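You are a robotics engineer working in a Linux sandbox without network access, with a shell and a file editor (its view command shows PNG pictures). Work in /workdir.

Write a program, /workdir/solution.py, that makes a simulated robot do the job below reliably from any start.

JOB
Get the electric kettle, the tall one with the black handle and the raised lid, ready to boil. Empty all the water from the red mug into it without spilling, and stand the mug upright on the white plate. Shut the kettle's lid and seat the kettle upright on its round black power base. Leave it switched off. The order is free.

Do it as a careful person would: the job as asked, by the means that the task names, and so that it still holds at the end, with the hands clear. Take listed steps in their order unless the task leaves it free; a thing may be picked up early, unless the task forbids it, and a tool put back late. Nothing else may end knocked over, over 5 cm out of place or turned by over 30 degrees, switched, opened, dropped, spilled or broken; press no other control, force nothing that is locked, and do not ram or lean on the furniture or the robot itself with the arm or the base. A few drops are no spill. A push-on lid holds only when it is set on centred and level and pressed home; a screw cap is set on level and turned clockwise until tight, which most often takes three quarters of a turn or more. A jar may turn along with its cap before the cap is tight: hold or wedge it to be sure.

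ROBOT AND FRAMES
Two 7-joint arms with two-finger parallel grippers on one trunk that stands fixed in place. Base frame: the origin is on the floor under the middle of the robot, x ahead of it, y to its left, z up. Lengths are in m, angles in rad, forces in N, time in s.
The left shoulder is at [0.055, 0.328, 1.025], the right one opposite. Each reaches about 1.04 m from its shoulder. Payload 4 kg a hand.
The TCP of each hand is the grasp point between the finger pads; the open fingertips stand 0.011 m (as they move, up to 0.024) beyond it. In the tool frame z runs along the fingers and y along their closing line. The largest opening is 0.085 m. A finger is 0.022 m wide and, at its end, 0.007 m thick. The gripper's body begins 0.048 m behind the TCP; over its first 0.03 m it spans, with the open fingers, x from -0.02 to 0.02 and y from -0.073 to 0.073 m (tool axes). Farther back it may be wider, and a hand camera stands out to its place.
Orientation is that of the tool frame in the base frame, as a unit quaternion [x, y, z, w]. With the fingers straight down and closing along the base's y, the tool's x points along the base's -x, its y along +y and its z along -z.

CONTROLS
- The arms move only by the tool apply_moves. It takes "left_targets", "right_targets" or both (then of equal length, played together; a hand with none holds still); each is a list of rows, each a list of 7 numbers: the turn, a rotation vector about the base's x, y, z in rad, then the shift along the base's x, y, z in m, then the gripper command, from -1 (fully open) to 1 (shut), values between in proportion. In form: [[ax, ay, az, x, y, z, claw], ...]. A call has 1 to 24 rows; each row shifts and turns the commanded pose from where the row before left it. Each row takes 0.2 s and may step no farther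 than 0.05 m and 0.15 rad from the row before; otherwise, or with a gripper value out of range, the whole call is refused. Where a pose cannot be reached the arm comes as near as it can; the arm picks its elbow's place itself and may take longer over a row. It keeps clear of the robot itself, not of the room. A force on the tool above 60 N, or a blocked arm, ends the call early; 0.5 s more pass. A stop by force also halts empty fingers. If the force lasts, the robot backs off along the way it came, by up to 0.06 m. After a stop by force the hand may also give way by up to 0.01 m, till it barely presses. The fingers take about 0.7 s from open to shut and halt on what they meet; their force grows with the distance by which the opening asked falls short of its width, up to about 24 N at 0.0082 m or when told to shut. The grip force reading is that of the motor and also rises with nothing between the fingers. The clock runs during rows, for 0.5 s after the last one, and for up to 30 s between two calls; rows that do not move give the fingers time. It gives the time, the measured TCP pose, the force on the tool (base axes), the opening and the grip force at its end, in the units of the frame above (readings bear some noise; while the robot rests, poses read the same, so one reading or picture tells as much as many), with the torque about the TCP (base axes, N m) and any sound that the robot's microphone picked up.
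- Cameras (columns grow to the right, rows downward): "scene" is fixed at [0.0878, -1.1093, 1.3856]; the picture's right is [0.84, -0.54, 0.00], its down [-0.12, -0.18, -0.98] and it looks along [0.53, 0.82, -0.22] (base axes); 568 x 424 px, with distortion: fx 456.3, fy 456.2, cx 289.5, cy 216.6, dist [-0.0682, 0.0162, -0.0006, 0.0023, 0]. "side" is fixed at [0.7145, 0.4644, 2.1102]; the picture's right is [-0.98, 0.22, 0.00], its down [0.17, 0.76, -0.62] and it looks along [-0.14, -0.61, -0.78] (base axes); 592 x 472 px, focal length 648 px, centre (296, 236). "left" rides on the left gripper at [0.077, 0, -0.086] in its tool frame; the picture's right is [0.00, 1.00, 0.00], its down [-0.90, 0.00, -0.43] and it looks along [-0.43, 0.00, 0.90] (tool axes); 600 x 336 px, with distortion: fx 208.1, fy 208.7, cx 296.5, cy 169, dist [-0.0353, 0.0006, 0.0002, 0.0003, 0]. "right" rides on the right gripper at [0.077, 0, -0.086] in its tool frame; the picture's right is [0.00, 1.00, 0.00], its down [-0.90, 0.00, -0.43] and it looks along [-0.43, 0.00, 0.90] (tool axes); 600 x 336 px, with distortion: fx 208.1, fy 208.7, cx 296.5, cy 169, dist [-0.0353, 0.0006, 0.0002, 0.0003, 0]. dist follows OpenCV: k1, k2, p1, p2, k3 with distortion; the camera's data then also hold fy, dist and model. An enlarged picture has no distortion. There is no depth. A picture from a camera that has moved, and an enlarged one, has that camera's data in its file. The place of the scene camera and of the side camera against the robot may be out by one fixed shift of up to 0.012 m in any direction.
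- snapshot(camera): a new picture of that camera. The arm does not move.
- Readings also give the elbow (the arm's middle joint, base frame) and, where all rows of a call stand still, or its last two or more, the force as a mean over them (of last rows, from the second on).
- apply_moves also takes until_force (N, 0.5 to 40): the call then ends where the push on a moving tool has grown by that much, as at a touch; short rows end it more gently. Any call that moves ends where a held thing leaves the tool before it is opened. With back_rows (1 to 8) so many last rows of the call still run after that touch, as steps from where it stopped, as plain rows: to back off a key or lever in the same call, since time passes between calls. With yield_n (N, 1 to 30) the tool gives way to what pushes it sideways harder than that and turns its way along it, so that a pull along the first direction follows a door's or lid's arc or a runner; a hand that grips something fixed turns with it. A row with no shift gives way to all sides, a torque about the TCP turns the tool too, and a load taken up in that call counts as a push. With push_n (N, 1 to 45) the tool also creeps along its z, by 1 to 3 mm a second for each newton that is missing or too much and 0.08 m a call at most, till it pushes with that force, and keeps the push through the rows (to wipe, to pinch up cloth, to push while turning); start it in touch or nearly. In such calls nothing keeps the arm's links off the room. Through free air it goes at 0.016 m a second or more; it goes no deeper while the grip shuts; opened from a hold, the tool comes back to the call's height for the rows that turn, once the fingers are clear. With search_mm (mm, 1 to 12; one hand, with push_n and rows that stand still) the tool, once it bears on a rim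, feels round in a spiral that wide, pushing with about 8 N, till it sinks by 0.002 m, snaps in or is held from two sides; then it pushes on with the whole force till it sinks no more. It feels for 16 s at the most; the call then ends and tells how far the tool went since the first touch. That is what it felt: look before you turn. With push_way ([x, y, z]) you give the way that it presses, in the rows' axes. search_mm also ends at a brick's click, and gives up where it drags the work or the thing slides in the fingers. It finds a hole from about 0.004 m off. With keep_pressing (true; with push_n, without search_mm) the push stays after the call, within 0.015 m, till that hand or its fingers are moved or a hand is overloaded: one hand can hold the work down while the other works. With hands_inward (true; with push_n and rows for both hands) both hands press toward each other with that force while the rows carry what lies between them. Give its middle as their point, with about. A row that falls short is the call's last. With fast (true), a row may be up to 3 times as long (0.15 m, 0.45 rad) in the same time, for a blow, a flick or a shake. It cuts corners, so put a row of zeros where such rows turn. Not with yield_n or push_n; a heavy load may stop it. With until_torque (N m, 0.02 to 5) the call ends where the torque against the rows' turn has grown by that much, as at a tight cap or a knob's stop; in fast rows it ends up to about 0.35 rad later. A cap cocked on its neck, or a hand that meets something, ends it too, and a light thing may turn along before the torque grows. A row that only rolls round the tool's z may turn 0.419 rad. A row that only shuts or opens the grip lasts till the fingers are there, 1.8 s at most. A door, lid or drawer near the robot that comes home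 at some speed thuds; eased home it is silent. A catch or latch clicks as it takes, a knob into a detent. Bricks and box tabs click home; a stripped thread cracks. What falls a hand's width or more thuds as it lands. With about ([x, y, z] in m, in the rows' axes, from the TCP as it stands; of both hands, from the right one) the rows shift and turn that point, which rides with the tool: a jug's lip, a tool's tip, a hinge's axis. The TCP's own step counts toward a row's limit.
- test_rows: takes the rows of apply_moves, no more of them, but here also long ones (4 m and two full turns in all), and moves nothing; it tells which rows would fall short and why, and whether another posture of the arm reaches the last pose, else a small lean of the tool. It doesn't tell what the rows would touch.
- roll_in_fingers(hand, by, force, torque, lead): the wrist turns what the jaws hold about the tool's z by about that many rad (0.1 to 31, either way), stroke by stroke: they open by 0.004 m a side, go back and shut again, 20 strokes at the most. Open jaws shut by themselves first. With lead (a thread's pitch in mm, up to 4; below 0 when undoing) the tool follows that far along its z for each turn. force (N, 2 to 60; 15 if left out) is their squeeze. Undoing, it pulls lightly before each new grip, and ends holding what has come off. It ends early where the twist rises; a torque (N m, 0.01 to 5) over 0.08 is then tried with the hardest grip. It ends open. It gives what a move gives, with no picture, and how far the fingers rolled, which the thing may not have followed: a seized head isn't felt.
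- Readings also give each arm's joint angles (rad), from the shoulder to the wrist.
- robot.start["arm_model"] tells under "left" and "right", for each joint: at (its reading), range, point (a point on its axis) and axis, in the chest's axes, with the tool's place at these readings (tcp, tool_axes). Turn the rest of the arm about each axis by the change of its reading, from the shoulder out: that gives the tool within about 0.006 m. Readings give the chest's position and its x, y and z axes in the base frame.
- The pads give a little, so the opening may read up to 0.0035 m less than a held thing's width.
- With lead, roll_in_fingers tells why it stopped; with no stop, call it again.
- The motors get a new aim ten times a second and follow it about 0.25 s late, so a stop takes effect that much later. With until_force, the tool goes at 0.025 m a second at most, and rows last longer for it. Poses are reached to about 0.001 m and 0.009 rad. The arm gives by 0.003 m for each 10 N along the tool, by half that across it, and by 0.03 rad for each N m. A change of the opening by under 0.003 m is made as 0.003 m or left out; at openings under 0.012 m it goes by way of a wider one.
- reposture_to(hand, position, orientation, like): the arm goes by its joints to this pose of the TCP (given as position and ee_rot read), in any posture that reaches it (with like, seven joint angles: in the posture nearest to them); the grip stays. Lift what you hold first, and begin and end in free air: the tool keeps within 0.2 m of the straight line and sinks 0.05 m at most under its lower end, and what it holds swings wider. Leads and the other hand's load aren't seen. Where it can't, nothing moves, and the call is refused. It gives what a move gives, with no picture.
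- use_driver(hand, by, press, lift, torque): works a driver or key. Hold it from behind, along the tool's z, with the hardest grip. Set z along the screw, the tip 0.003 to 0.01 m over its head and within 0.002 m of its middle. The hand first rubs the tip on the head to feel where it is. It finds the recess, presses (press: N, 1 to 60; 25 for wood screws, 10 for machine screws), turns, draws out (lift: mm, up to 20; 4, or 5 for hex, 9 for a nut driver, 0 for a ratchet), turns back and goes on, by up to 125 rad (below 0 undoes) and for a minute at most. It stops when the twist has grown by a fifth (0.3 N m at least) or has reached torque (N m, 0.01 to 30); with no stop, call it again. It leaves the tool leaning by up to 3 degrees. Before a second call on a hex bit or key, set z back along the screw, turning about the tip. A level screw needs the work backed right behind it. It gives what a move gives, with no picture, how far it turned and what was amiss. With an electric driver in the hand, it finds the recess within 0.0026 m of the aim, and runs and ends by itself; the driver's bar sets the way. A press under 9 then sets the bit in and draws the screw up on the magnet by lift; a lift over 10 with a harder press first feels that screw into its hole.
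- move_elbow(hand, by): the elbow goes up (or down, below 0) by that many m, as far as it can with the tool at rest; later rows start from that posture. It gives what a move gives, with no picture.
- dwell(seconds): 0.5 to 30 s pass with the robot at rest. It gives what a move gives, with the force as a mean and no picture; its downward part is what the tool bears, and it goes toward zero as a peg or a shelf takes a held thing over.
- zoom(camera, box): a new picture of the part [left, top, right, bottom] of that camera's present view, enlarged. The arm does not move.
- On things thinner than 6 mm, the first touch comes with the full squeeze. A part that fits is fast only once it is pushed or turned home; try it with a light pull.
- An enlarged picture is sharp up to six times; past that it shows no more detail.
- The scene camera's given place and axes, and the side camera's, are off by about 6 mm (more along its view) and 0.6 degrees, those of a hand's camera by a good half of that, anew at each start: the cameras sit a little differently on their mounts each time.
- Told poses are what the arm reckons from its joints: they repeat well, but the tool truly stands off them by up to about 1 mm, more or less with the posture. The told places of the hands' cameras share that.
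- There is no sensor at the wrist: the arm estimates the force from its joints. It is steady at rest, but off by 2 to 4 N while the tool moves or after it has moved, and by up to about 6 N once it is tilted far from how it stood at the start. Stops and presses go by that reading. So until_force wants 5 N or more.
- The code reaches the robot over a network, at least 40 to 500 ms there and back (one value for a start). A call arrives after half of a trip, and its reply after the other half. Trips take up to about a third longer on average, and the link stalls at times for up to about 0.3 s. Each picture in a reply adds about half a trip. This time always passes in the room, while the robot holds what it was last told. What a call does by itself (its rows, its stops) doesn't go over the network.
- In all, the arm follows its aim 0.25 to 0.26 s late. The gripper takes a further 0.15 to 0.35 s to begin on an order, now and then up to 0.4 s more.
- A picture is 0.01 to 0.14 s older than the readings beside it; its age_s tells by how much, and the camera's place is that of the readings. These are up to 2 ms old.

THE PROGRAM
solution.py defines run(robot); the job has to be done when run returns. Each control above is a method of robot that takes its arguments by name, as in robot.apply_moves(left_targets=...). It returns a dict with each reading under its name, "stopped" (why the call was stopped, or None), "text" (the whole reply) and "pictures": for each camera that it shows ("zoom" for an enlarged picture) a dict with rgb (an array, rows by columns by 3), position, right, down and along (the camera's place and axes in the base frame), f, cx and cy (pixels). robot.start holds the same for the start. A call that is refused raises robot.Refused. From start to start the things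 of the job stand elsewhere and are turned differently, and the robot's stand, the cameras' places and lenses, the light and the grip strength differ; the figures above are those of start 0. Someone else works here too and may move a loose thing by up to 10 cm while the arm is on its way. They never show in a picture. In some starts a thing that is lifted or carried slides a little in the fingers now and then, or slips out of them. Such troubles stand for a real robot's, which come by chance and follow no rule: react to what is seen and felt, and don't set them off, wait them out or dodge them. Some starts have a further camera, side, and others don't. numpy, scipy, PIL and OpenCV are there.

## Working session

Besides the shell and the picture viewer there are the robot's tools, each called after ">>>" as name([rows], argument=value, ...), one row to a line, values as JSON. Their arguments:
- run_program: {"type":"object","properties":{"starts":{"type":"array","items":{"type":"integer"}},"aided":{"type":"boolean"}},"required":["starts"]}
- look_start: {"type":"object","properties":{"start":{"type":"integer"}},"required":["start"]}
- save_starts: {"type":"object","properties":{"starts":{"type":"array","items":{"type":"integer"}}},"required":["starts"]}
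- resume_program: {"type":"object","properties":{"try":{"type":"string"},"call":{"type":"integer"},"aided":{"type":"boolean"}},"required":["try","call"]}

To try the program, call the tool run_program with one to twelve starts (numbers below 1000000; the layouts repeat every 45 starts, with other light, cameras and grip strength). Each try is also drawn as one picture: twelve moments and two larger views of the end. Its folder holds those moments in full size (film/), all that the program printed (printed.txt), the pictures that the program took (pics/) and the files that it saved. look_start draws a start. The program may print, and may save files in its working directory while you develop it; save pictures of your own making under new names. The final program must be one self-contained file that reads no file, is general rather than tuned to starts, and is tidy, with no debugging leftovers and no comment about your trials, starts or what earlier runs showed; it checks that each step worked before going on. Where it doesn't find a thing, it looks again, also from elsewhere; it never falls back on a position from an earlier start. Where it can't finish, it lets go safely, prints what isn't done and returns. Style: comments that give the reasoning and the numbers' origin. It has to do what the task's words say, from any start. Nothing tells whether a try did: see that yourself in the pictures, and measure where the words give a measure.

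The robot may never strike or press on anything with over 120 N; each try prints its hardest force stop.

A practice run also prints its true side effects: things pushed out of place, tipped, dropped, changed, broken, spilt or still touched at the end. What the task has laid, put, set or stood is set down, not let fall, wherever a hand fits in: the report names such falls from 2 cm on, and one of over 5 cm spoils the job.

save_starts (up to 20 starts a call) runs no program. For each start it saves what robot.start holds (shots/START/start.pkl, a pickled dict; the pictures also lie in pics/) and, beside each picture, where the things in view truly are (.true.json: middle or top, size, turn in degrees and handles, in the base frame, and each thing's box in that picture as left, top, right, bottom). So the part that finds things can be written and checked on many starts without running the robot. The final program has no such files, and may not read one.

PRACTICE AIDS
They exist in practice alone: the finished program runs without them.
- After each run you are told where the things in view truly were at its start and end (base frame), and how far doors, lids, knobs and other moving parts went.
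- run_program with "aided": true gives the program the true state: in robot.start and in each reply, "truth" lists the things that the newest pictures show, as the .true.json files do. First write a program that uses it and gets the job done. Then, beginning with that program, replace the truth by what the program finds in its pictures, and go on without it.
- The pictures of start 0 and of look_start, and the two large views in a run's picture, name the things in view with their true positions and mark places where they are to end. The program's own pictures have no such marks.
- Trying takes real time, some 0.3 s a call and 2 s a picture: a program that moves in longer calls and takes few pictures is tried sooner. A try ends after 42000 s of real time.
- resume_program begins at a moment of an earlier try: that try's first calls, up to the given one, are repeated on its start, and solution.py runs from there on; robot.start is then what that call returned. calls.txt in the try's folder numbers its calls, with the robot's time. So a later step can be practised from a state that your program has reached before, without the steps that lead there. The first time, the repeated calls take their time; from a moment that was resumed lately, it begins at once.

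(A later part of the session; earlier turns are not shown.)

>>> run_program(starts=[957691,816398,649011,610179,680806,307605,868757,712789,268651,568386,557992,218244])

```text
start 957691: the program ran to its end; ended at 378 s after 395 calls; force stops 0; side effects: none; picture: runs/036_start957691/film.png
truly, at the start (base frame, m): mug middle [0.465, -0.202, 0.967], turned -165.0 degrees; electric kettle middle [0.538, -0.034, 1.031], turned -167.0 degrees; side plate middle [0.511, -0.388, 0.93], turned -175.0 degrees; kettle lid middle [0.519, -0.039, 1.195], turned to 81.9 degrees (shut 0.0, open 82.0); kettle base middle [0.706, -0.397, 0.94], turned -122.0 degrees; hob screw middle [0.536, 0.3, 0.923], turned -87.0 degrees; hob screw middle [0.54, 0.39, 0.928], turned -90.0 degrees; hob screw middle [0.562, 0.332, 0.923], turned 47.0 degrees; insulating tape middle [0.55, 0.17, 0.929], turned -90.0 degrees; kettle cord middle [0.663, -0.298, 0.944]; hob screw middle [0.654, 0.37, 0.932], turned -90.0 degrees; kettle switch middle [0.472, -0.049, 0.942], turned to -0.0 degrees (shut 0.0, open 14.0); screw dish middle [0.67, 0.37, 0.933], turned -90.0 degrees; hob screw middle [0.68, 0.356, 0.932], turned -90.0 degrees; hob screw middle [0.674, 0.385, 0.927], turned 48.0 degrees; tool drawer middle [0.465, 0.369, 0.774], slid to 0.0 (shut 0.0, open 0.42)
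truly, at the end (base frame, m): mug middle [0.503, -0.432, 0.974], turned -80.0 degrees; electric kettle middle [0.702, -0.377, 1.057], turned 126.0 degrees; side plate middle [0.511, -0.388, 0.93], turned -175.0 degrees; kettle lid middle [0.73, -0.406, 1.161], turned to -0.0 degrees (shut 0.0, open 82.0); kettle base middle [0.71, -0.396, 0.939], turned -117.0 degrees; microwave door middle [0.575, -0.863, 1.11], turned to 0.0 degrees (shut 0.0, open 95.0); blanking cap middle [0.57, 0.52, 0.944], turned -90.0 degrees
truly, parts that move: kettle lid turns from 0 (shut) to 82 (open) degrees: 81.9 at the start, -0 to 81.9 on the way, -0 at the end; kettle switch turns from 0 (shut) to 14 (open) degrees: -0 at the start, -0 to -0 on the way, -0 at the end; tool drawer slides from 0 (shut) to 420 (open) mm: 0 at the start, 0 to 0 on the way, 0 at the end; microwave door turns from 0 (shut) to 95 (open) degrees: 0 at the start, 0 to 0 on the way, 0 at the end; extension switch turns from -10 (shut) to 10 (open) degrees: 10 at the start, 10 to 10 on the way, 10 at the end
Done: mug emptied and on the plate, lid shut, kettle on its base.

start 816398: the program ran to its end; ended at 492 s after 485 calls; force stops 0; side effects: none; picture: runs/036_start816398/film.png
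truly, at the start (base frame, m): mug middle [0.457, -0.471, 0.967], turned -138.0 degrees; electric kettle middle [0.512, -0.254, 1.031], turned 5.0 degrees; side plate middle [0.436, -0.734, 0.93], turned 11.0 degrees; kettle lid middle [0.532, -0.252, 1.195], turned to 81.9 degrees (shut 0.0, open 82.0); kettle base middle [0.76, -0.835, 0.931], turned -96.0 degrees; cross-head screwdriver middle [0.45, 0.48, 0.934], turned 86.0 degrees; blanking cap middle [0.52, 0.27, 0.944], turned -90.0 degrees; gas union middle [0.52, 0.27, 0.935], turned -90.0 degrees; kettle switch middle [0.579, -0.249, 0.942], turned to -0.0 degrees (shut 0.0, open 14.0); pliers middle [0.521, 0.498, 0.928], turned -81.0 degrees; detail brush middle [0.59, 0.315, 0.928], turned -114.0 degrees; hob screw middle [0.49, 0.14, 0.928], turned -90.0 degrees; insulating tape middle [0.5, -0.08, 0.929], turned -90.0 degrees; hob screw middle [0.512, 0.082, 0.923], turned 47.0 degrees; wire brush middle [0.598, 0.57, 0.94], turned -79.0 degrees; hob screw middle [0.486, 0.05, 0.923], turned -87.0 degrees
truly, at the end (base frame, m): mug middle [0.419, -0.734, 0.974], turned 180.0 degrees; electric kettle middle [0.76, -0.802, 1.047], turned 89.0 degrees; side plate middle [0.436, -0.734, 0.93], turned 11.0 degrees; kettle lid middle [0.759, -0.831, 1.155], turned to -0.0 degrees (shut 0.0, open 82.0); kettle base middle [0.76, -0.835, 0.931], turned -96.0 degrees; blanking cap middle [0.52, 0.27, 0.944], turned -90.0 degrees; cross-head screwdriver middle [0.45, 0.48, 0.934], turned 86.0 degrees; gas union middle [0.52, 0.27, 0.935], turned -90.0 degrees; detail brush middle [0.59, 0.315, 0.928], turned -114.0 degrees
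truly, parts that move: kettle lid turns from 0 (shut) to 82 (open) degrees: 81.9 at the start, -0 to 81.9 on the way, -0 at the end; kettle switch turns from 0 (shut) to 14 (open) degrees: -0 at the start, -0 to -0 on the way, 0 at the end; extension switch turns from -10 (shut) to 10 (open) degrees: 10 at the start, 10 to 10 on the way, 10 at the end; microwave door turns from 0 (shut) to 95 (open) degrees: 0 at the start, 0 to 0 on the way, 0 at the end; tool drawer slides from 0 (shut) to 420 (open) mm: 0 at the start, 0 to 0 on the way, 0 at the end
Done: mug emptied and on the plate, lid shut, kettle on its base.

start 649011: the program ran to its end; ended at 308 s after 331 calls; force stops 0; side effects: none; picture: runs/036_start649011/film.png
truly, at the start (base frame, m): mug middle [0.485, -0.31, 0.967], turned 175.0 degrees; electric kettle middle [0.596, -0.032, 1.031], turned -83.0 degrees; side plate middle [0.566, -0.551, 0.93], turned -24.0 degrees; kettle lid middle [0.599, -0.051, 1.195], turned to 81.9 degrees (shut 0.0, open 82.0); kettle base middle [0.907, -0.599, 0.931], turned -85.0 degrees; hob screw middle [0.54, 0.34, 0.928], turned -90.0 degrees; hob screw middle [0.536, 0.25, 0.923], turned -87.0 degrees; hob screw middle [0.562, 0.282, 0.923], turned 47.0 degrees; blanking cap middle [0.57, 0.47, 0.944], turned -90.0 degrees; gas union middle [0.57, 0.47, 0.935], turned -90.0 degrees; insulating tape middle [0.55, 0.12, 0.929], turned -90.0 degrees; hob screw middle [0.654, 0.32, 0.932], turned -90.0 degrees; screw dish middle [0.67, 0.32, 0.933], turned -90.0 degrees; hob screw middle [0.674, 0.335, 0.927], turned 48.0 degrees; tool drawer middle [0.465, 0.319, 0.774], slid to 0.0 (shut 0.0, open 0.42); cross-head screwdriver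 middle [0.5, 0.68, 0.934], turned 86.0 degrees
truly, at the end (base frame, m): mug middle [0.56, -0.535, 0.974], turned 110.0 degrees; electric kettle middle [0.886, -0.625, 1.047], turned -135.0 degrees; side plate middle [0.566, -0.551, 0.93], turned -25.0 degrees; kettle lid middle [0.907, -0.605, 1.155], turned to -0.0 degrees (shut 0.0, open 82.0); kettle base middle [0.907, -0.599, 0.931], turned -85.0 degrees; blanking cap middle [0.57, 0.47, 0.944], turned -90.0 degrees; microwave door middle [0.575, -0.913, 1.11], turned to 0.0 degrees (shut 0.0, open 95.0); gas union middle [0.57, 0.47, 0.935], turned -90.0 degrees
truly, parts that move: kettle lid turns from 0 (shut) to 82 (open) degrees: 81.9 at the start, -0 to 81.9 on the way, -0 at the end; tool drawer slides from 0 (shut) to 420 (open) mm: 0 at the start, 0 to 0 on the way, 0 at the end; microwave door turns from 0 (shut) to 95 (open) degrees: 0 at the start, 0 to 0 on the way, 0 at the end; kettle switch turns from 0 (shut) to 14 (open) degrees: -0 at the start, -0 to -0 on the way, 0 at the end; extension switch turns from -10 (shut) to 10 (open) degrees: 10 at the start, 10 to 10 on the way, 10 at the end
Done: mug emptied and on the plate, lid shut, kettle on its base.

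start 610179: the program ran to its end; ended at 450 s after 455 calls; force stops 0; side effects: none; picture: runs/036_start610179/film.png
truly, at the start (base frame, m): mug middle [0.469, -0.261, 0.967], turned 103.0 degrees; electric kettle middle [0.615, -0.066, 1.031], turned 29.0 degrees; side plate middle [0.511, -0.579, 0.93], turned 142.0 degrees; kettle lid middle [0.632, -0.056, 1.195], turned to 81.9 degrees (shut 0.0, open 82.0); kettle base middle [0.798, -0.621, 0.931], turned 169.0 degrees; hob screw middle [0.54, 0.34, 0.928], turned -90.0 degrees; hob screw middle [0.536, 0.25, 0.923], turned -87.0 degrees; hob screw middle [0.562, 0.282, 0.923], turned 47.0 degrees; blanking cap middle [0.57, 0.47, 0.944], turned -90.0 degrees; gas union middle [0.57, 0.47, 0.935], turned -90.0 degrees; insulating tape middle [0.55, 0.12, 0.929], turned -90.0 degrees; screw dish middle [0.67, 0.32, 0.933], turned -90.0 degrees; hob screw middle [0.674, 0.335, 0.927], turned 48.0 degrees; hob screw middle [0.68, 0.306, 0.932], turned -90.0 degrees; tool drawer middle [0.465, 0.319, 0.774], slid to 0.0 (shut 0.0, open 0.42); cross-head screwdriver middle [0.5, 0.68, 0.934], turned 86.0 degrees
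truly, at the end (base frame, m): mug middle [0.496, -0.579, 0.974], turned 178.0 degrees; electric kettle middle [0.793, -0.588, 1.047], turned 97.0 degrees; side plate middle [0.511, -0.579, 0.93], turned 142.0 degrees; kettle lid middle [0.796, -0.616, 1.155], turned to -0.0 degrees (shut 0.0, open 82.0); kettle base middle [0.798, -0.621, 0.931], turned 169.0 degrees; blanking cap middle [0.57, 0.47, 0.944], turned -90.0 degrees; microwave door middle [0.575, -0.913, 1.11], turned to 0.0 degrees (shut 0.0, open 95.0); gas union middle [0.57, 0.47, 0.935], turned -90.0 degrees
truly, parts that move: kettle lid turns from 0 (shut) to 82 (open) degrees: 81.9 at the start, -0 to 81.9 on the way, -0 at the end; tool drawer slides from 0 (shut) to 420 (open) mm: 0 at the start, 0 to 0 on the way, 0 at the end; microwave door turns from 0 (shut) to 95 (open) degrees: 0 at the start, 0 to 0 on the way, 0 at the end; kettle switch turns from 0 (shut) to 14 (open) degrees: -0 at the start, -0 to -0 on the way, 0 at the end; extension switch turns from -10 (shut) to 10 (open) degrees: 10 at the start, 10 to 10 on the way, 10 at the end
Done: mug emptied and on the plate, lid shut, kettle on its base.

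start 680806: the program ran to its end; ended at 443 s after 425 calls; force stops 0; side effects: none; picture: runs/036_start680806/film.png
truly, at the start (base frame, m): mug middle [0.465, -0.202, 0.967], turned -165.0 degrees; electric kettle middle [0.538, -0.034, 1.031], turned -167.0 degrees; side plate middle [0.511, -0.388, 0.93], turned -175.0 degrees; kettle lid middle [0.519, -0.039, 1.195], turned to 81.9 degrees (shut 0.0, open 82.0); kettle base middle [0.701, -0.399, 0.94], turned -124.0 degrees; hob screw middle [0.536, 0.3, 0.923], turned -87.0 degrees; hob screw middle [0.54, 0.39, 0.928], turned -90.0 degrees; hob screw middle [0.562, 0.332, 0.923], turned 47.0 degrees; insulating tape middle [0.55, 0.17, 0.929], turned -90.0 degrees; blanking cap middle [0.57, 0.52, 0.944], turned -90.0 degrees; gas union middle [0.57, 0.52, 0.935], turned -90.0 degrees; kettle cord middle [0.662, -0.296, 0.944]; hob screw middle [0.654, 0.37, 0.932], turned -90.0 degrees; kettle switch middle [0.472, -0.049, 0.942], turned to -0.0 degrees (shut 0.0, open 14.0); screw dish middle [0.67, 0.37, 0.933], turned -90.0 degrees; tool drawer middle [0.465, 0.369, 0.774], slid to 0.0 (shut 0.0, open 0.42)
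truly, at the end (base frame, m): mug middle [0.493, -0.427, 0.974], turned -80.0 degrees; electric kettle middle [0.7, -0.382, 1.056], turned 125.0 degrees; side plate middle [0.511, -0.388, 0.93], turned -175.0 degrees; kettle lid middle [0.725, -0.413, 1.161], turned to -0.0 degrees (shut 0.0, open 82.0); kettle base middle [0.707, -0.401, 0.939], turned -119.0 degrees; microwave door middle [0.575, -0.863, 1.11], turned to 0.0 degrees (shut 0.0, open 95.0); blanking cap middle [0.57, 0.52, 0.944], turned -90.0 degrees
truly, parts that move: kettle lid turns from 0 (shut) to 82 (open) degrees: 81.9 at the start, -0 to 81.9 on the way, -0 at the end; kettle switch turns from 0 (shut) to 14 (open) degrees: -0 at the start, -0 to -0 on the way, -0 at the end; tool drawer slides from 0 (shut) to 420 (open) mm: 0 at the start, 0 to 0 on the way, 0 at the end; microwave door turns from 0 (shut) to 95 (open) degrees: 0 at the start, 0 to 0 on the way, 0 at the end; extension switch turns from -10 (shut) to 10 (open) degrees: 10 at the start, 10 to 10 on the way, 10 at the end
Done: mug emptied and on the plate, lid shut, kettle on its base.

start 307605: the program ran to its end; ended at 422 s after 360 calls; force stops 0; side effects: none; picture: runs/036_start307605/film.png
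truly, at the start (base frame, m): mug middle [0.673, -0.142, 0.967], turned -99.0 degrees; electric kettle middle [0.675, 0.06, 1.031], turned -10.0 degrees; side plate middle [0.638, -0.405, 0.93], turned 18.0 degrees; kettle lid middle [0.694, 0.057, 1.195], turned to 81.9 degrees (shut 0.0, open 82.0); kettle base middle [0.883, -0.44, 0.932], turned 148.0 degrees; hob screw middle [0.686, 0.35, 0.923], turned -87.0 degrees; hob screw middle [0.69, 0.44, 0.928], turned -90.0 degrees; hob screw middle [0.712, 0.382, 0.923], turned 47.0 degrees; insulating tape middle [0.7, 0.22, 0.929], turned -90.0 degrees; tool drawer middle [0.615, 0.419, 0.774], slid to 0.0 (shut 0.0, open 0.42)
truly, at the end (base frame, m): mug middle [0.627, -0.392, 0.974], turned 130.0 degrees; electric kettle middle [0.857, -0.462, 1.047], turned -140.0 degrees; side plate middle [0.638, -0.405, 0.93], turned 18.0 degrees; kettle lid middle [0.88, -0.444, 1.155], turned to -0.0 degrees (shut 0.0, open 82.0); kettle base middle [0.883, -0.44, 0.931], turned 149.0 degrees; pan support middle [0.215, -0.771, 1.053], turned -127.0 degrees; microwave door middle [0.725, -0.813, 1.11], turned to 0.0 degrees (shut 0.0, open 95.0)
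truly, parts that move: kettle lid turns from 0 (shut) to 82 (open) degrees: 81.9 at the start, -0 to 81.9 on the way, -0 at the end; tool drawer slides from 0 (shut) to 420 (open) mm: 0 at the start, 0 to 0 on the way, 0 at the end; microwave door turns from 0 (shut) to 95 (open) degrees: 0 at the start, 0 to 0 on the way, 0 at the end; kettle switch turns from 0 (shut) to 14 (open) degrees: -0 at the start, -0 to -0 on the way, 0 at the end; extension switch turns from -10 (shut) to 10 (open) degrees: 10 at the start, 10 to 10 on the way, 10 at the end
Done: mug emptied and on the plate, lid shut, kettle on its base.

start 868757: the program ran to its end; ended at 449 s after 404 calls; force stops 0; side effects: none; picture: runs/036_start868757/film.png
truly, at the start (base frame, m): mug middle [0.53, -0.248, 0.967], turned -90.0 degrees; electric kettle middle [0.538, -0.097, 1.031], turned -174.0 degrees; side plate middle [0.567, -0.429, 0.93], turned -2.0 degrees; kettle lid middle [0.519, -0.1, 1.195], turned to 81.9 degrees (shut 0.0, open 82.0); kettle base middle [0.794, -0.502, 0.931], turned -16.0 degrees; hob screw middle [0.59, 0.34, 0.928], turned -90.0 degrees; hob screw middle [0.586, 0.25, 0.923], turned -87.0 degrees; kettle switch middle [0.472, -0.104, 0.942], turned to -0.0 degrees (shut 0.0, open 14.0); hob screw middle [0.612, 0.282, 0.923], turned 47.0 degrees; blanking cap middle [0.62, 0.47, 0.944], turned -90.0 degrees; gas union middle [0.62, 0.47, 0.935], turned -90.0 degrees; insulating tape middle [0.6, 0.12, 0.929], turned -90.0 degrees; tool drawer middle [0.515, 0.319, 0.774], slid to 0.0 (shut 0.0, open 0.42); hob screw middle [0.704, 0.32, 0.932], turned -90.0 degrees; cross-head screwdriver middle [0.55, 0.68, 0.934],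 turned 86.0 degrees; screw dish middle [0.72, 0.32, 0.933], turned -90.0 degrees
truly, at the end (base frame, m): mug middle [0.552, -0.436, 0.974], turned -161.0 degrees; electric kettle middle [0.783, -0.471, 1.047], turned 112.0 degrees; side plate middle [0.567, -0.429, 0.93], turned -2.0 degrees; kettle lid middle [0.794, -0.498, 1.155], turned to -0.0 degrees (shut 0.0, open 82.0); kettle base middle [0.794, -0.502, 0.931], turned -16.0 degrees; blanking cap middle [0.62, 0.47, 0.944], turned -90.0 degrees
truly, parts that move: kettle lid turns from 0 (shut) to 82 (open) degrees: 81.9 at the start, -0 to 81.9 on the way, -0 at the end; kettle switch turns from 0 (shut) to 14 (open) degrees: -0 at the start, -0 to -0 on the way, 0 at the end; tool drawer slides from 0 (shut) to 420 (open) mm: 0 at the start, 0 to 0 on the way, 0 at the end; extension switch turns from -10 (shut) to 10 (open) degrees: 10 at the start, 10 to 10 on the way, 10 at the end
Done: mug emptied and on the plate, lid shut, kettle on its base.

start 712789: the program ran to its end; ended at 404 s after 405 calls; force stops 0; side effects: none; picture: runs/036_start712789/film.png
truly, at the start (base frame, m): mug middle [0.653, -0.193, 0.967], turned -16.0 degrees; electric kettle middle [0.65, 0.052, 1.031], turned 138.0 degrees; side plate middle [0.636, -0.492, 0.93], turned -78.0 degrees; kettle lid middle [0.635, 0.065, 1.195], turned to 81.9 degrees (shut 0.0, open 82.0); kettle base middle [0.932, -0.375, 0.931], turned -173.0 degrees; hob screw middle [0.686, 0.35, 0.923], turned -87.0 degrees; kettle switch middle [0.601, 0.097, 0.942], turned to -0.0 degrees (shut 0.0, open 14.0); hob screw middle [0.69, 0.44, 0.928], turned -90.0 degrees; hob screw middle [0.712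, 0.382, 0.923], turned 47.0 degrees; insulating tape middle [0.7, 0.22, 0.929], turned -90.0 degrees; tool drawer middle [0.615, 0.419, 0.774], slid to 0.0 (shut 0.0, open 0.42)
truly, at the end (base frame, m): mug middle [0.636, -0.508, 0.974], turned -91.0 degrees; electric kettle middle [0.916, -0.346, 1.047], turned 121.0 degrees; side plate middle [0.636, -0.492, 0.93], turned -78.0 degrees; kettle lid middle [0.93, -0.371, 1.155], turned to -0.0 degrees (shut 0.0, open 82.0); kettle base middle [0.932, -0.375, 0.931], turned -173.0 degrees; pan support middle [0.215, -0.771, 1.053], turned -127.0 degrees; microwave door middle [0.725, -0.813, 1.11], turned to 0.0 degrees (shut 0.0, open 95.0)
truly, parts that move: kettle lid turns from 0 (shut) to 82 (open) degrees: 81.9 at the start, -0 to 81.9 on the way, -0 at the end; kettle switch turns from 0 (shut) to 14 (open) degrees: -0 at the start, -0 to -0 on the way, 0 at the end; tool drawer slides from 0 (shut) to 420 (open) mm: 0 at the start, 0 to 0 on the way, 0 at the end; microwave door turns from 0 (shut) to 95 (open) degrees: 0 at the start, 0 to 0 on the way, 0 at the end; extension switch turns from -10 (shut) to 10 (open) degrees: 10 at the start, 10 to 10 on the way, 10 at the end; microwave level dial turns from 0 (shut) to 180 (open) degrees: 180 at the start, 180 to 180 on the way, 180 at the end; microwave time dial turns from 0 (shut) to 300 (open) degrees: 0 at the start, 0 to 0 on the way, 0 at the end
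Done: mug emptied and on the plate, lid shut, kettle on its base.

start 268651: the program ran to its end; ended at 390 s after 392 calls; force stops 0; side effects: none; picture: runs/036_start268651/film.png
truly, at the start (base frame, m): mug middle [0.465, -0.202, 0.967], turned -165.0 degrees; electric kettle middle [0.538, -0.034, 1.031], turned -167.0 degrees; side plate middle [0.511, -0.388, 0.93], turned -175.0 degrees; kettle lid middle [0.519, -0.039, 1.195], turned to 81.9 degrees (shut 0.0, open 82.0); kettle base middle [0.703, -0.398, 0.94], turned -122.0 degrees; hob screw middle [0.536, 0.3, 0.923], turned -87.0 degrees; hob screw middle [0.54, 0.39, 0.928], turned -90.0 degrees; hob screw middle [0.562, 0.332, 0.923], turned 47.0 degrees; insulating tape middle [0.55, 0.17, 0.929], turned -90.0 degrees; blanking cap middle [0.57, 0.52, 0.944], turned -90.0 degrees; gas union middle [0.57, 0.52, 0.935], turned -90.0 degrees; kettle cord middle [0.663, -0.296, 0.943]; hob screw middle [0.654, 0.37, 0.932], turned -90.0 degrees; kettle switch middle [0.472, -0.049, 0.942], turned to -0.0 degrees (shut 0.0, open 14.0); screw dish middle [0.67, 0.37, 0.933], turned -90.0 degrees; hob screw middle [0.674, 0.385, 0.927], turned 48.0 degrees
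truly, at the end (base frame, m): mug middle [0.502, -0.433, 0.974], turned -80.0 degrees; electric kettle middle [0.693, -0.383, 1.056], turned 119.0 degrees; side plate middle [0.511, -0.388, 0.93], turned -175.0 degrees; kettle lid middle [0.713, -0.417, 1.16], turned to -0.0 degrees (shut 0.0, open 82.0); kettle base middle [0.703, -0.399, 0.938], turned -121.0 degrees; microwave door middle [0.575, -0.863, 1.11], turned to 0.0 degrees (shut 0.0, open 95.0); hob screw middle [0.562, 0.332, 0.923], turned 47.0 degrees; blanking cap middle [0.57, 0.52, 0.944], turned -90.0 degrees
truly, parts that move: kettle lid turns from 0 (shut) to 82 (open) degrees: 81.9 at the start, -0 to 81.9 on the way, -0 at the end; kettle switch turns from 0 (shut) to 14 (open) degrees: -0 at the start, -0 to -0 on the way, -0 at the end; tool drawer slides from 0 (shut) to 420 (open) mm: 0 at the start, 0 to 0 on the way, 0 at the end; microwave door turns from 0 (shut) to 95 (open) degrees: 0 at the start, 0 to 0 on the way, 0 at the end; extension switch turns from -10 (shut) to 10 (open) degrees: 10 at the start, 10 to 10 on the way, 10 at the end
Done: mug emptied and on the plate, lid shut, kettle on its base.

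start 568386: the program ran to its end; ended at 461 s after 528 calls; force stops 0; side effects: side plate was pushed out of place; picture: runs/036_start568386/film.png
truly, at the start (base frame, m): mug middle [0.653, -0.181, 0.967], turned 131.0 degrees; electric kettle middle [0.638, 0.042, 1.031], turned -120.0 degrees; side plate middle [0.681, -0.477, 0.93], turned 84.0 degrees; kettle lid middle [0.629, 0.025, 1.195], turned to 81.9 degrees (shut 0.0, open 82.0); kettle base middle [0.822, -0.461, 0.944], turned 115.0 degrees; hob screw middle [0.686, 0.35, 0.923], turned -87.0 degrees; hob screw middle [0.712, 0.382, 0.923], turned 47.0 degrees; insulating tape middle [0.7, 0.22, 0.929], turned -90.0 degrees; kettle switch middle [0.604, -0.016, 0.942], turned to -0.0 degrees (shut 0.0, open 14.0); tool drawer middle [0.615, 0.419, 0.774], slid to 0.0 (shut 0.0, open 0.42)
truly, at the end (base frame, m): mug middle [0.714, -0.46, 0.98], turned 100.0 degrees; electric kettle middle [0.816, -0.49, 1.053], turned -135.0 degrees; side plate middle [0.685, -0.478, 0.942], turned 84.0 degrees; kettle lid middle [0.846, -0.473, 1.159], turned to -0.0 degrees (shut 0.0, open 82.0); kettle base middle [0.826, -0.461, 0.937], turned 115.0 degrees
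truly, parts that move: kettle lid turns from 0 (shut) to 82 (open) degrees: 81.9 at the start, -0 to 81.9 on the way, -0 at the end; kettle switch turns from 0 (shut) to 14 (open) degrees: -0 at the start, -0 to -0 on the way, -0 at the end; tool drawer slides from 0 (shut) to 420 (open) mm: 0 at the start, 0 to 0 on the way, 0 at the end; microwave door turns from 0 (shut) to 95 (open) degrees: 0 at the start, 0 to 0 on the way, 0 at the end; extension switch turns from -10 (shut) to 10 (open) degrees: 10 at the start, 10 to 10 on the way, 10 at the end
Not done: place mug (the plate was not found).

start 557992: the program ran to its end; ended at 378 s after 479 calls; force stops 0; side effects: none; picture: runs/036_start557992/film.png
truly, at the start (base frame, m): mug middle [0.709, -0.194, 0.968], turned 94.0 degrees; electric kettle middle [0.571, -0.188, 1.031], turned 96.0 degrees; side plate middle [0.612, -0.656, 0.93], turned 5.0 degrees; kettle lid middle [0.569, -0.169, 1.195], turned to 81.9 degrees (shut 0.0, open 82.0); kettle base middle [0.895, -0.474, 0.931], turned -92.0 degrees; cross-head screwdriver middle [0.6, 0.53, 0.934], turned 86.0 degrees; kettle switch middle [0.564, -0.122, 0.942], turned to -0.0 degrees (shut 0.0, open 14.0); blanking cap middle [0.67, 0.32, 0.944], turned -90.0 degrees; gas union middle [0.67, 0.32, 0.935], turned -90.0 degrees; hob screw middle [0.64, 0.19, 0.928], turned -90.0 degrees; hob screw middle [0.662, 0.132, 0.923], turned 47.0 degrees; hob screw middle [0.636, 0.1, 0.923], turned -87.0 degrees; pliers middle [0.671, 0.548, 0.928], turned -81.0 degrees; detail brush middle [0.74, 0.365, 0.928], turned -114.0 degrees; tool drawer middle [0.565, 0.169, 0.774], slid to 0.0 (shut 0.0, open 0.42)
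truly, at the end (base frame, m): mug middle [0.617, -0.639, 0.974], turned 70.0 degrees; electric kettle middle [0.879, -0.445, 1.047], turned 121.0 degrees; side plate middle [0.612, -0.656, 0.93], turned 5.0 degrees; kettle lid middle [0.893, -0.47, 1.155], turned to -0.0 degrees (shut 0.0, open 82.0); kettle base middle [0.895, -0.474, 0.931], turned -92.0 degrees; blanking cap middle [0.67, 0.32, 0.944], turned -90.0 degrees; cross-head screwdriver middle [0.6, 0.53, 0.934], turned 86.0 degrees
truly, parts that move: kettle lid turns from 0 (shut) to 82 (open) degrees: 81.9 at the start, -0 to 82 on the way, -0 at the end; kettle switch turns from 0 (shut) to 14 (open) degrees: -0 at the start, -0 to -0 on the way, 0 at the end; tool drawer slides from 0 (shut) to 420 (open) mm: 0 at the start, 0 to 0 on the way, 0 at the end; extension switch turns from -10 (shut) to 10 (open) degrees: 10 at the start, 10 to 10 on the way, 10 at the end
Done: mug emptied and on the plate, lid shut, kettle on its base.

start 218244: the program ran to its end; ended at 738 s after 785 calls; force stops 0; side effects: none; picture: runs/036_start218244/film.png
truly, at the start (base frame, m): mug middle [0.457, -0.091, 0.967], turned -90.0 degrees; electric kettle middle [0.58, -0.012, 1.031], turned -90.0 degrees; side plate middle [0.509, -0.326, 0.93], turned 176.0 degrees; kettle lid middle [0.581, -0.032, 1.195], turned to 81.9 degrees (shut 0.0, open 82.0); kettle base middle [0.758, -0.326, 0.942], turned 67.0 degrees; hob screw middle [0.536, 0.3, 0.923], turned -87.0 degrees; hob screw middle [0.54, 0.39, 0.928], turned -90.0 degrees; hob screw middle [0.562, 0.332, 0.923], turned 47.0 degrees; insulating tape middle [0.55, 0.17, 0.929], turned -90.0 degrees; hob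 screw middle [0.654, 0.37, 0.932], turned -90.0 degrees; screw dish middle [0.67, 0.37, 0.933], turned -90.0 degrees; tool drawer middle [0.465, 0.369, 0.774], slid to 0.0 (shut 0.0, open 0.42); kettle switch middle [0.58, -0.079, 0.942], turned to -0.0 degrees (shut 0.0, open 14.0); cooker knob middle [0.675, 0.2, 0.931], turned 178.0 degrees; cooker knob middle [0.7, 0.28, 0.931], turned -115.0 degrees; cross-head screwdriver middle [0.5, 0.73, 0.934], turned 86.0 degrees
truly, at the end (base frame, m): mug middle [0.495, -0.317, 0.974], turned 152.0 degrees; electric kettle middle [0.764, -0.302, 1.053], turned 58.0 degrees; side plate middle [0.509, -0.326, 0.93], turned 176.0 degrees; kettle lid middle [0.741, -0.33, 1.159], turned to -0.0 degrees (shut 0.0, open 82.0); kettle base middle [0.757, -0.328, 0.936], turned 65.0 degrees; microwave door middle [0.575, -0.863, 1.11], turned to 0.0 degrees (shut 0.0, open 95.0); blanking cap middle [0.57, 0.52, 0.944], turned -90.0 degrees
truly, parts that move: kettle lid turns from 0 (shut) to 82 (open) degrees: 81.9 at the start, 0 to 82 on the way, -0 at the end; tool drawer slides from 0 (shut) to 420 (open) mm: 0 at the start, 0 to 0 on the way, 0 at the end; kettle switch turns from 0 (shut) to 14 (open) degrees: -0 at the start, -0 to -0 on the way, 0 at the end; microwave door turns from 0 (shut) to 95 (open) degrees: 0 at the start, 0 to 0 on the way, 0 at the end; extension switch turns from -10 (shut) to 10 (open) degrees: 10 at the start, 10 to 10 on the way, 10 at the end
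Done: mug emptied and on the plate, lid shut, kettle on its base.
```

```bash
cd /workdir; md5sum solution.py; cat v/ends.py; python3 v/ends.py 036 0 6 v/b.png; python3 v/ends.py 036 6 12 v/c.png; head -120 runs/036_start568386/calls.txt | cut -c1-170
```

```text
24ec9bd026034eb30534aa8236d6dbe0  solution.py
import sys,glob,os,json,numpy as np
from PIL import Image, ImageDraw
run=sys.argv[1]; ds=sorted(glob.glob(f'runs/{run}_*'))[int(sys.argv[2]):int(sys.argv[3])]
W,H=300,190
out=Image.new('RGB',(W*5,H*2*len(ds)))
for r,d in enumerate(ds):
    al=sorted([f for f in glob.glob(d+'/pics/*.png')],key=lambda f:int(os.path.basename(f).split('_')[0]))
    last=al[-14:]
    pick=[last[i] for i in np.linspace(0,13,10).round().astype(int)]
    for k,f in enumerate(pick):
        im=Image.open(f).convert('RGB'); im.thumbnail((W,H)); out.paste(im,(k%5*W,(2*r+k//5)*H))
    ImageDraw.Draw(out).text((3,2*r*H+3),os.path.basename(d),fill='yellow')
out.save(sys.argv[4])
1 2.5 s apply_moves
2 5.0 s apply_moves
3 5.2 s test_rows
4 10.3 s apply_moves
5 10.5 s test_rows
6 16.0 s apply_moves
7 16.2 s snapshot
8 16.5 s snapshot
9 17.4 s zoom
10 17.8 s zoom
11 18.1 s zoom
12 18.4 s zoom
13 18.7 s zoom
14 19.0 s zoom
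15 19.3 s zoom
16 19.6 s zoom
17 19.9 s test_rows
18 22.4 s apply_moves
19 22.6 s snapshot
20 23.3 s zoom
21 23.6 s zoom
22 24.1 s zoom
23 24.4 s zoom
24 24.7 s test_rows
25 27.3 s apply_moves
26 27.5 s snapshot
27 27.8 s snapshot
28 28.8 s zoom
29 29.1 s zoom
30 29.4 s zoom
31 29.7 s zoom
32 30.0 s zoom
33 30.3 s zoom
34 30.6 s zoom
35 30.9 s zoom
36 34.2 s zoom
37 34.5 s zoom
38 34.8 s zoom
39 35.2 s zoom
40 35.7 s zoom
41 36.0 s zoom
42 36.3 s zoom
43 36.6 s zoom
44 42.4 s zoom
45 42.7 s zoom
46 43.0 s zoom
47 43.5 s zoom
48 43.9 s zoom
49 44.2 s zoom
50 44.5 s zoom
51 45.2 s zoom
52 45.5 s zoom
53 45.8 s zoom
54 46.8 s zoom
55 47.1 s zoom
56 47.4 s zoom
57 47.7 s zoom
58 49.8 s zoom
59 50.1 s zoom
60 50.4 s zoom
61 50.7 s zoom
62 51.2 s zoom
63 51.5 s zoom
64 51.8 s zoom
65 52.1 s zoom
66 68.0 s reposture_to
67 68.2 s test_rows
68 69.7 s apply_moves
69 69.9 s zoom
70 70.2 s zoom
71 70.6 s zoom
72 71.0 s zoom
73 71.4 s zoom
74 71.7 s zoom
75 72.0 s zoom
76 75.3 s apply_moves
77 75.5 s zoom
78 75.8 s zoom
79 76.1 s zoom
80 76.5 s zoom
81 79.9 s apply_moves
82 80.2 s zoom
83 80.5 s zoom
84 80.8 s zoom
85 81.2 s zoom
86 84.7 s apply_moves
87 86.2 s apply_moves
88 89.7 s apply_moves
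89 92.8 s apply_moves
90 94.5 s apply_moves
91 94.7 s zoom
92 95.1 s zoom
93 95.4 s zoom
94 95.7 s zoom
95 99.0 s apply_moves
96 99.2 s test_rows
97 102.3 s apply_moves
98 102.5 s zoom
99 102.9 s zoom
100 103.2 s zoom
101 103.5 s zoom
102 108.9 s apply_moves
103 109.1 s zoom
104 109.4 s zoom
105 109.8 s zoom
106 110.1 s zoom
107 120.0 s test_rows
108 122.6 s apply_moves
109 122.8 s test_rows
110 124.1 s apply_moves
111 124.3 s zoom
112 124.6 s zoom
113 124.9 s zoom
114 125.5 s zoom
115 125.8 s zoom
116 126.1 s zoom
117 126.5 s zoom
118 130.4 s apply_moves
119 130.6 s zoom
120 131.0 s zoom
```

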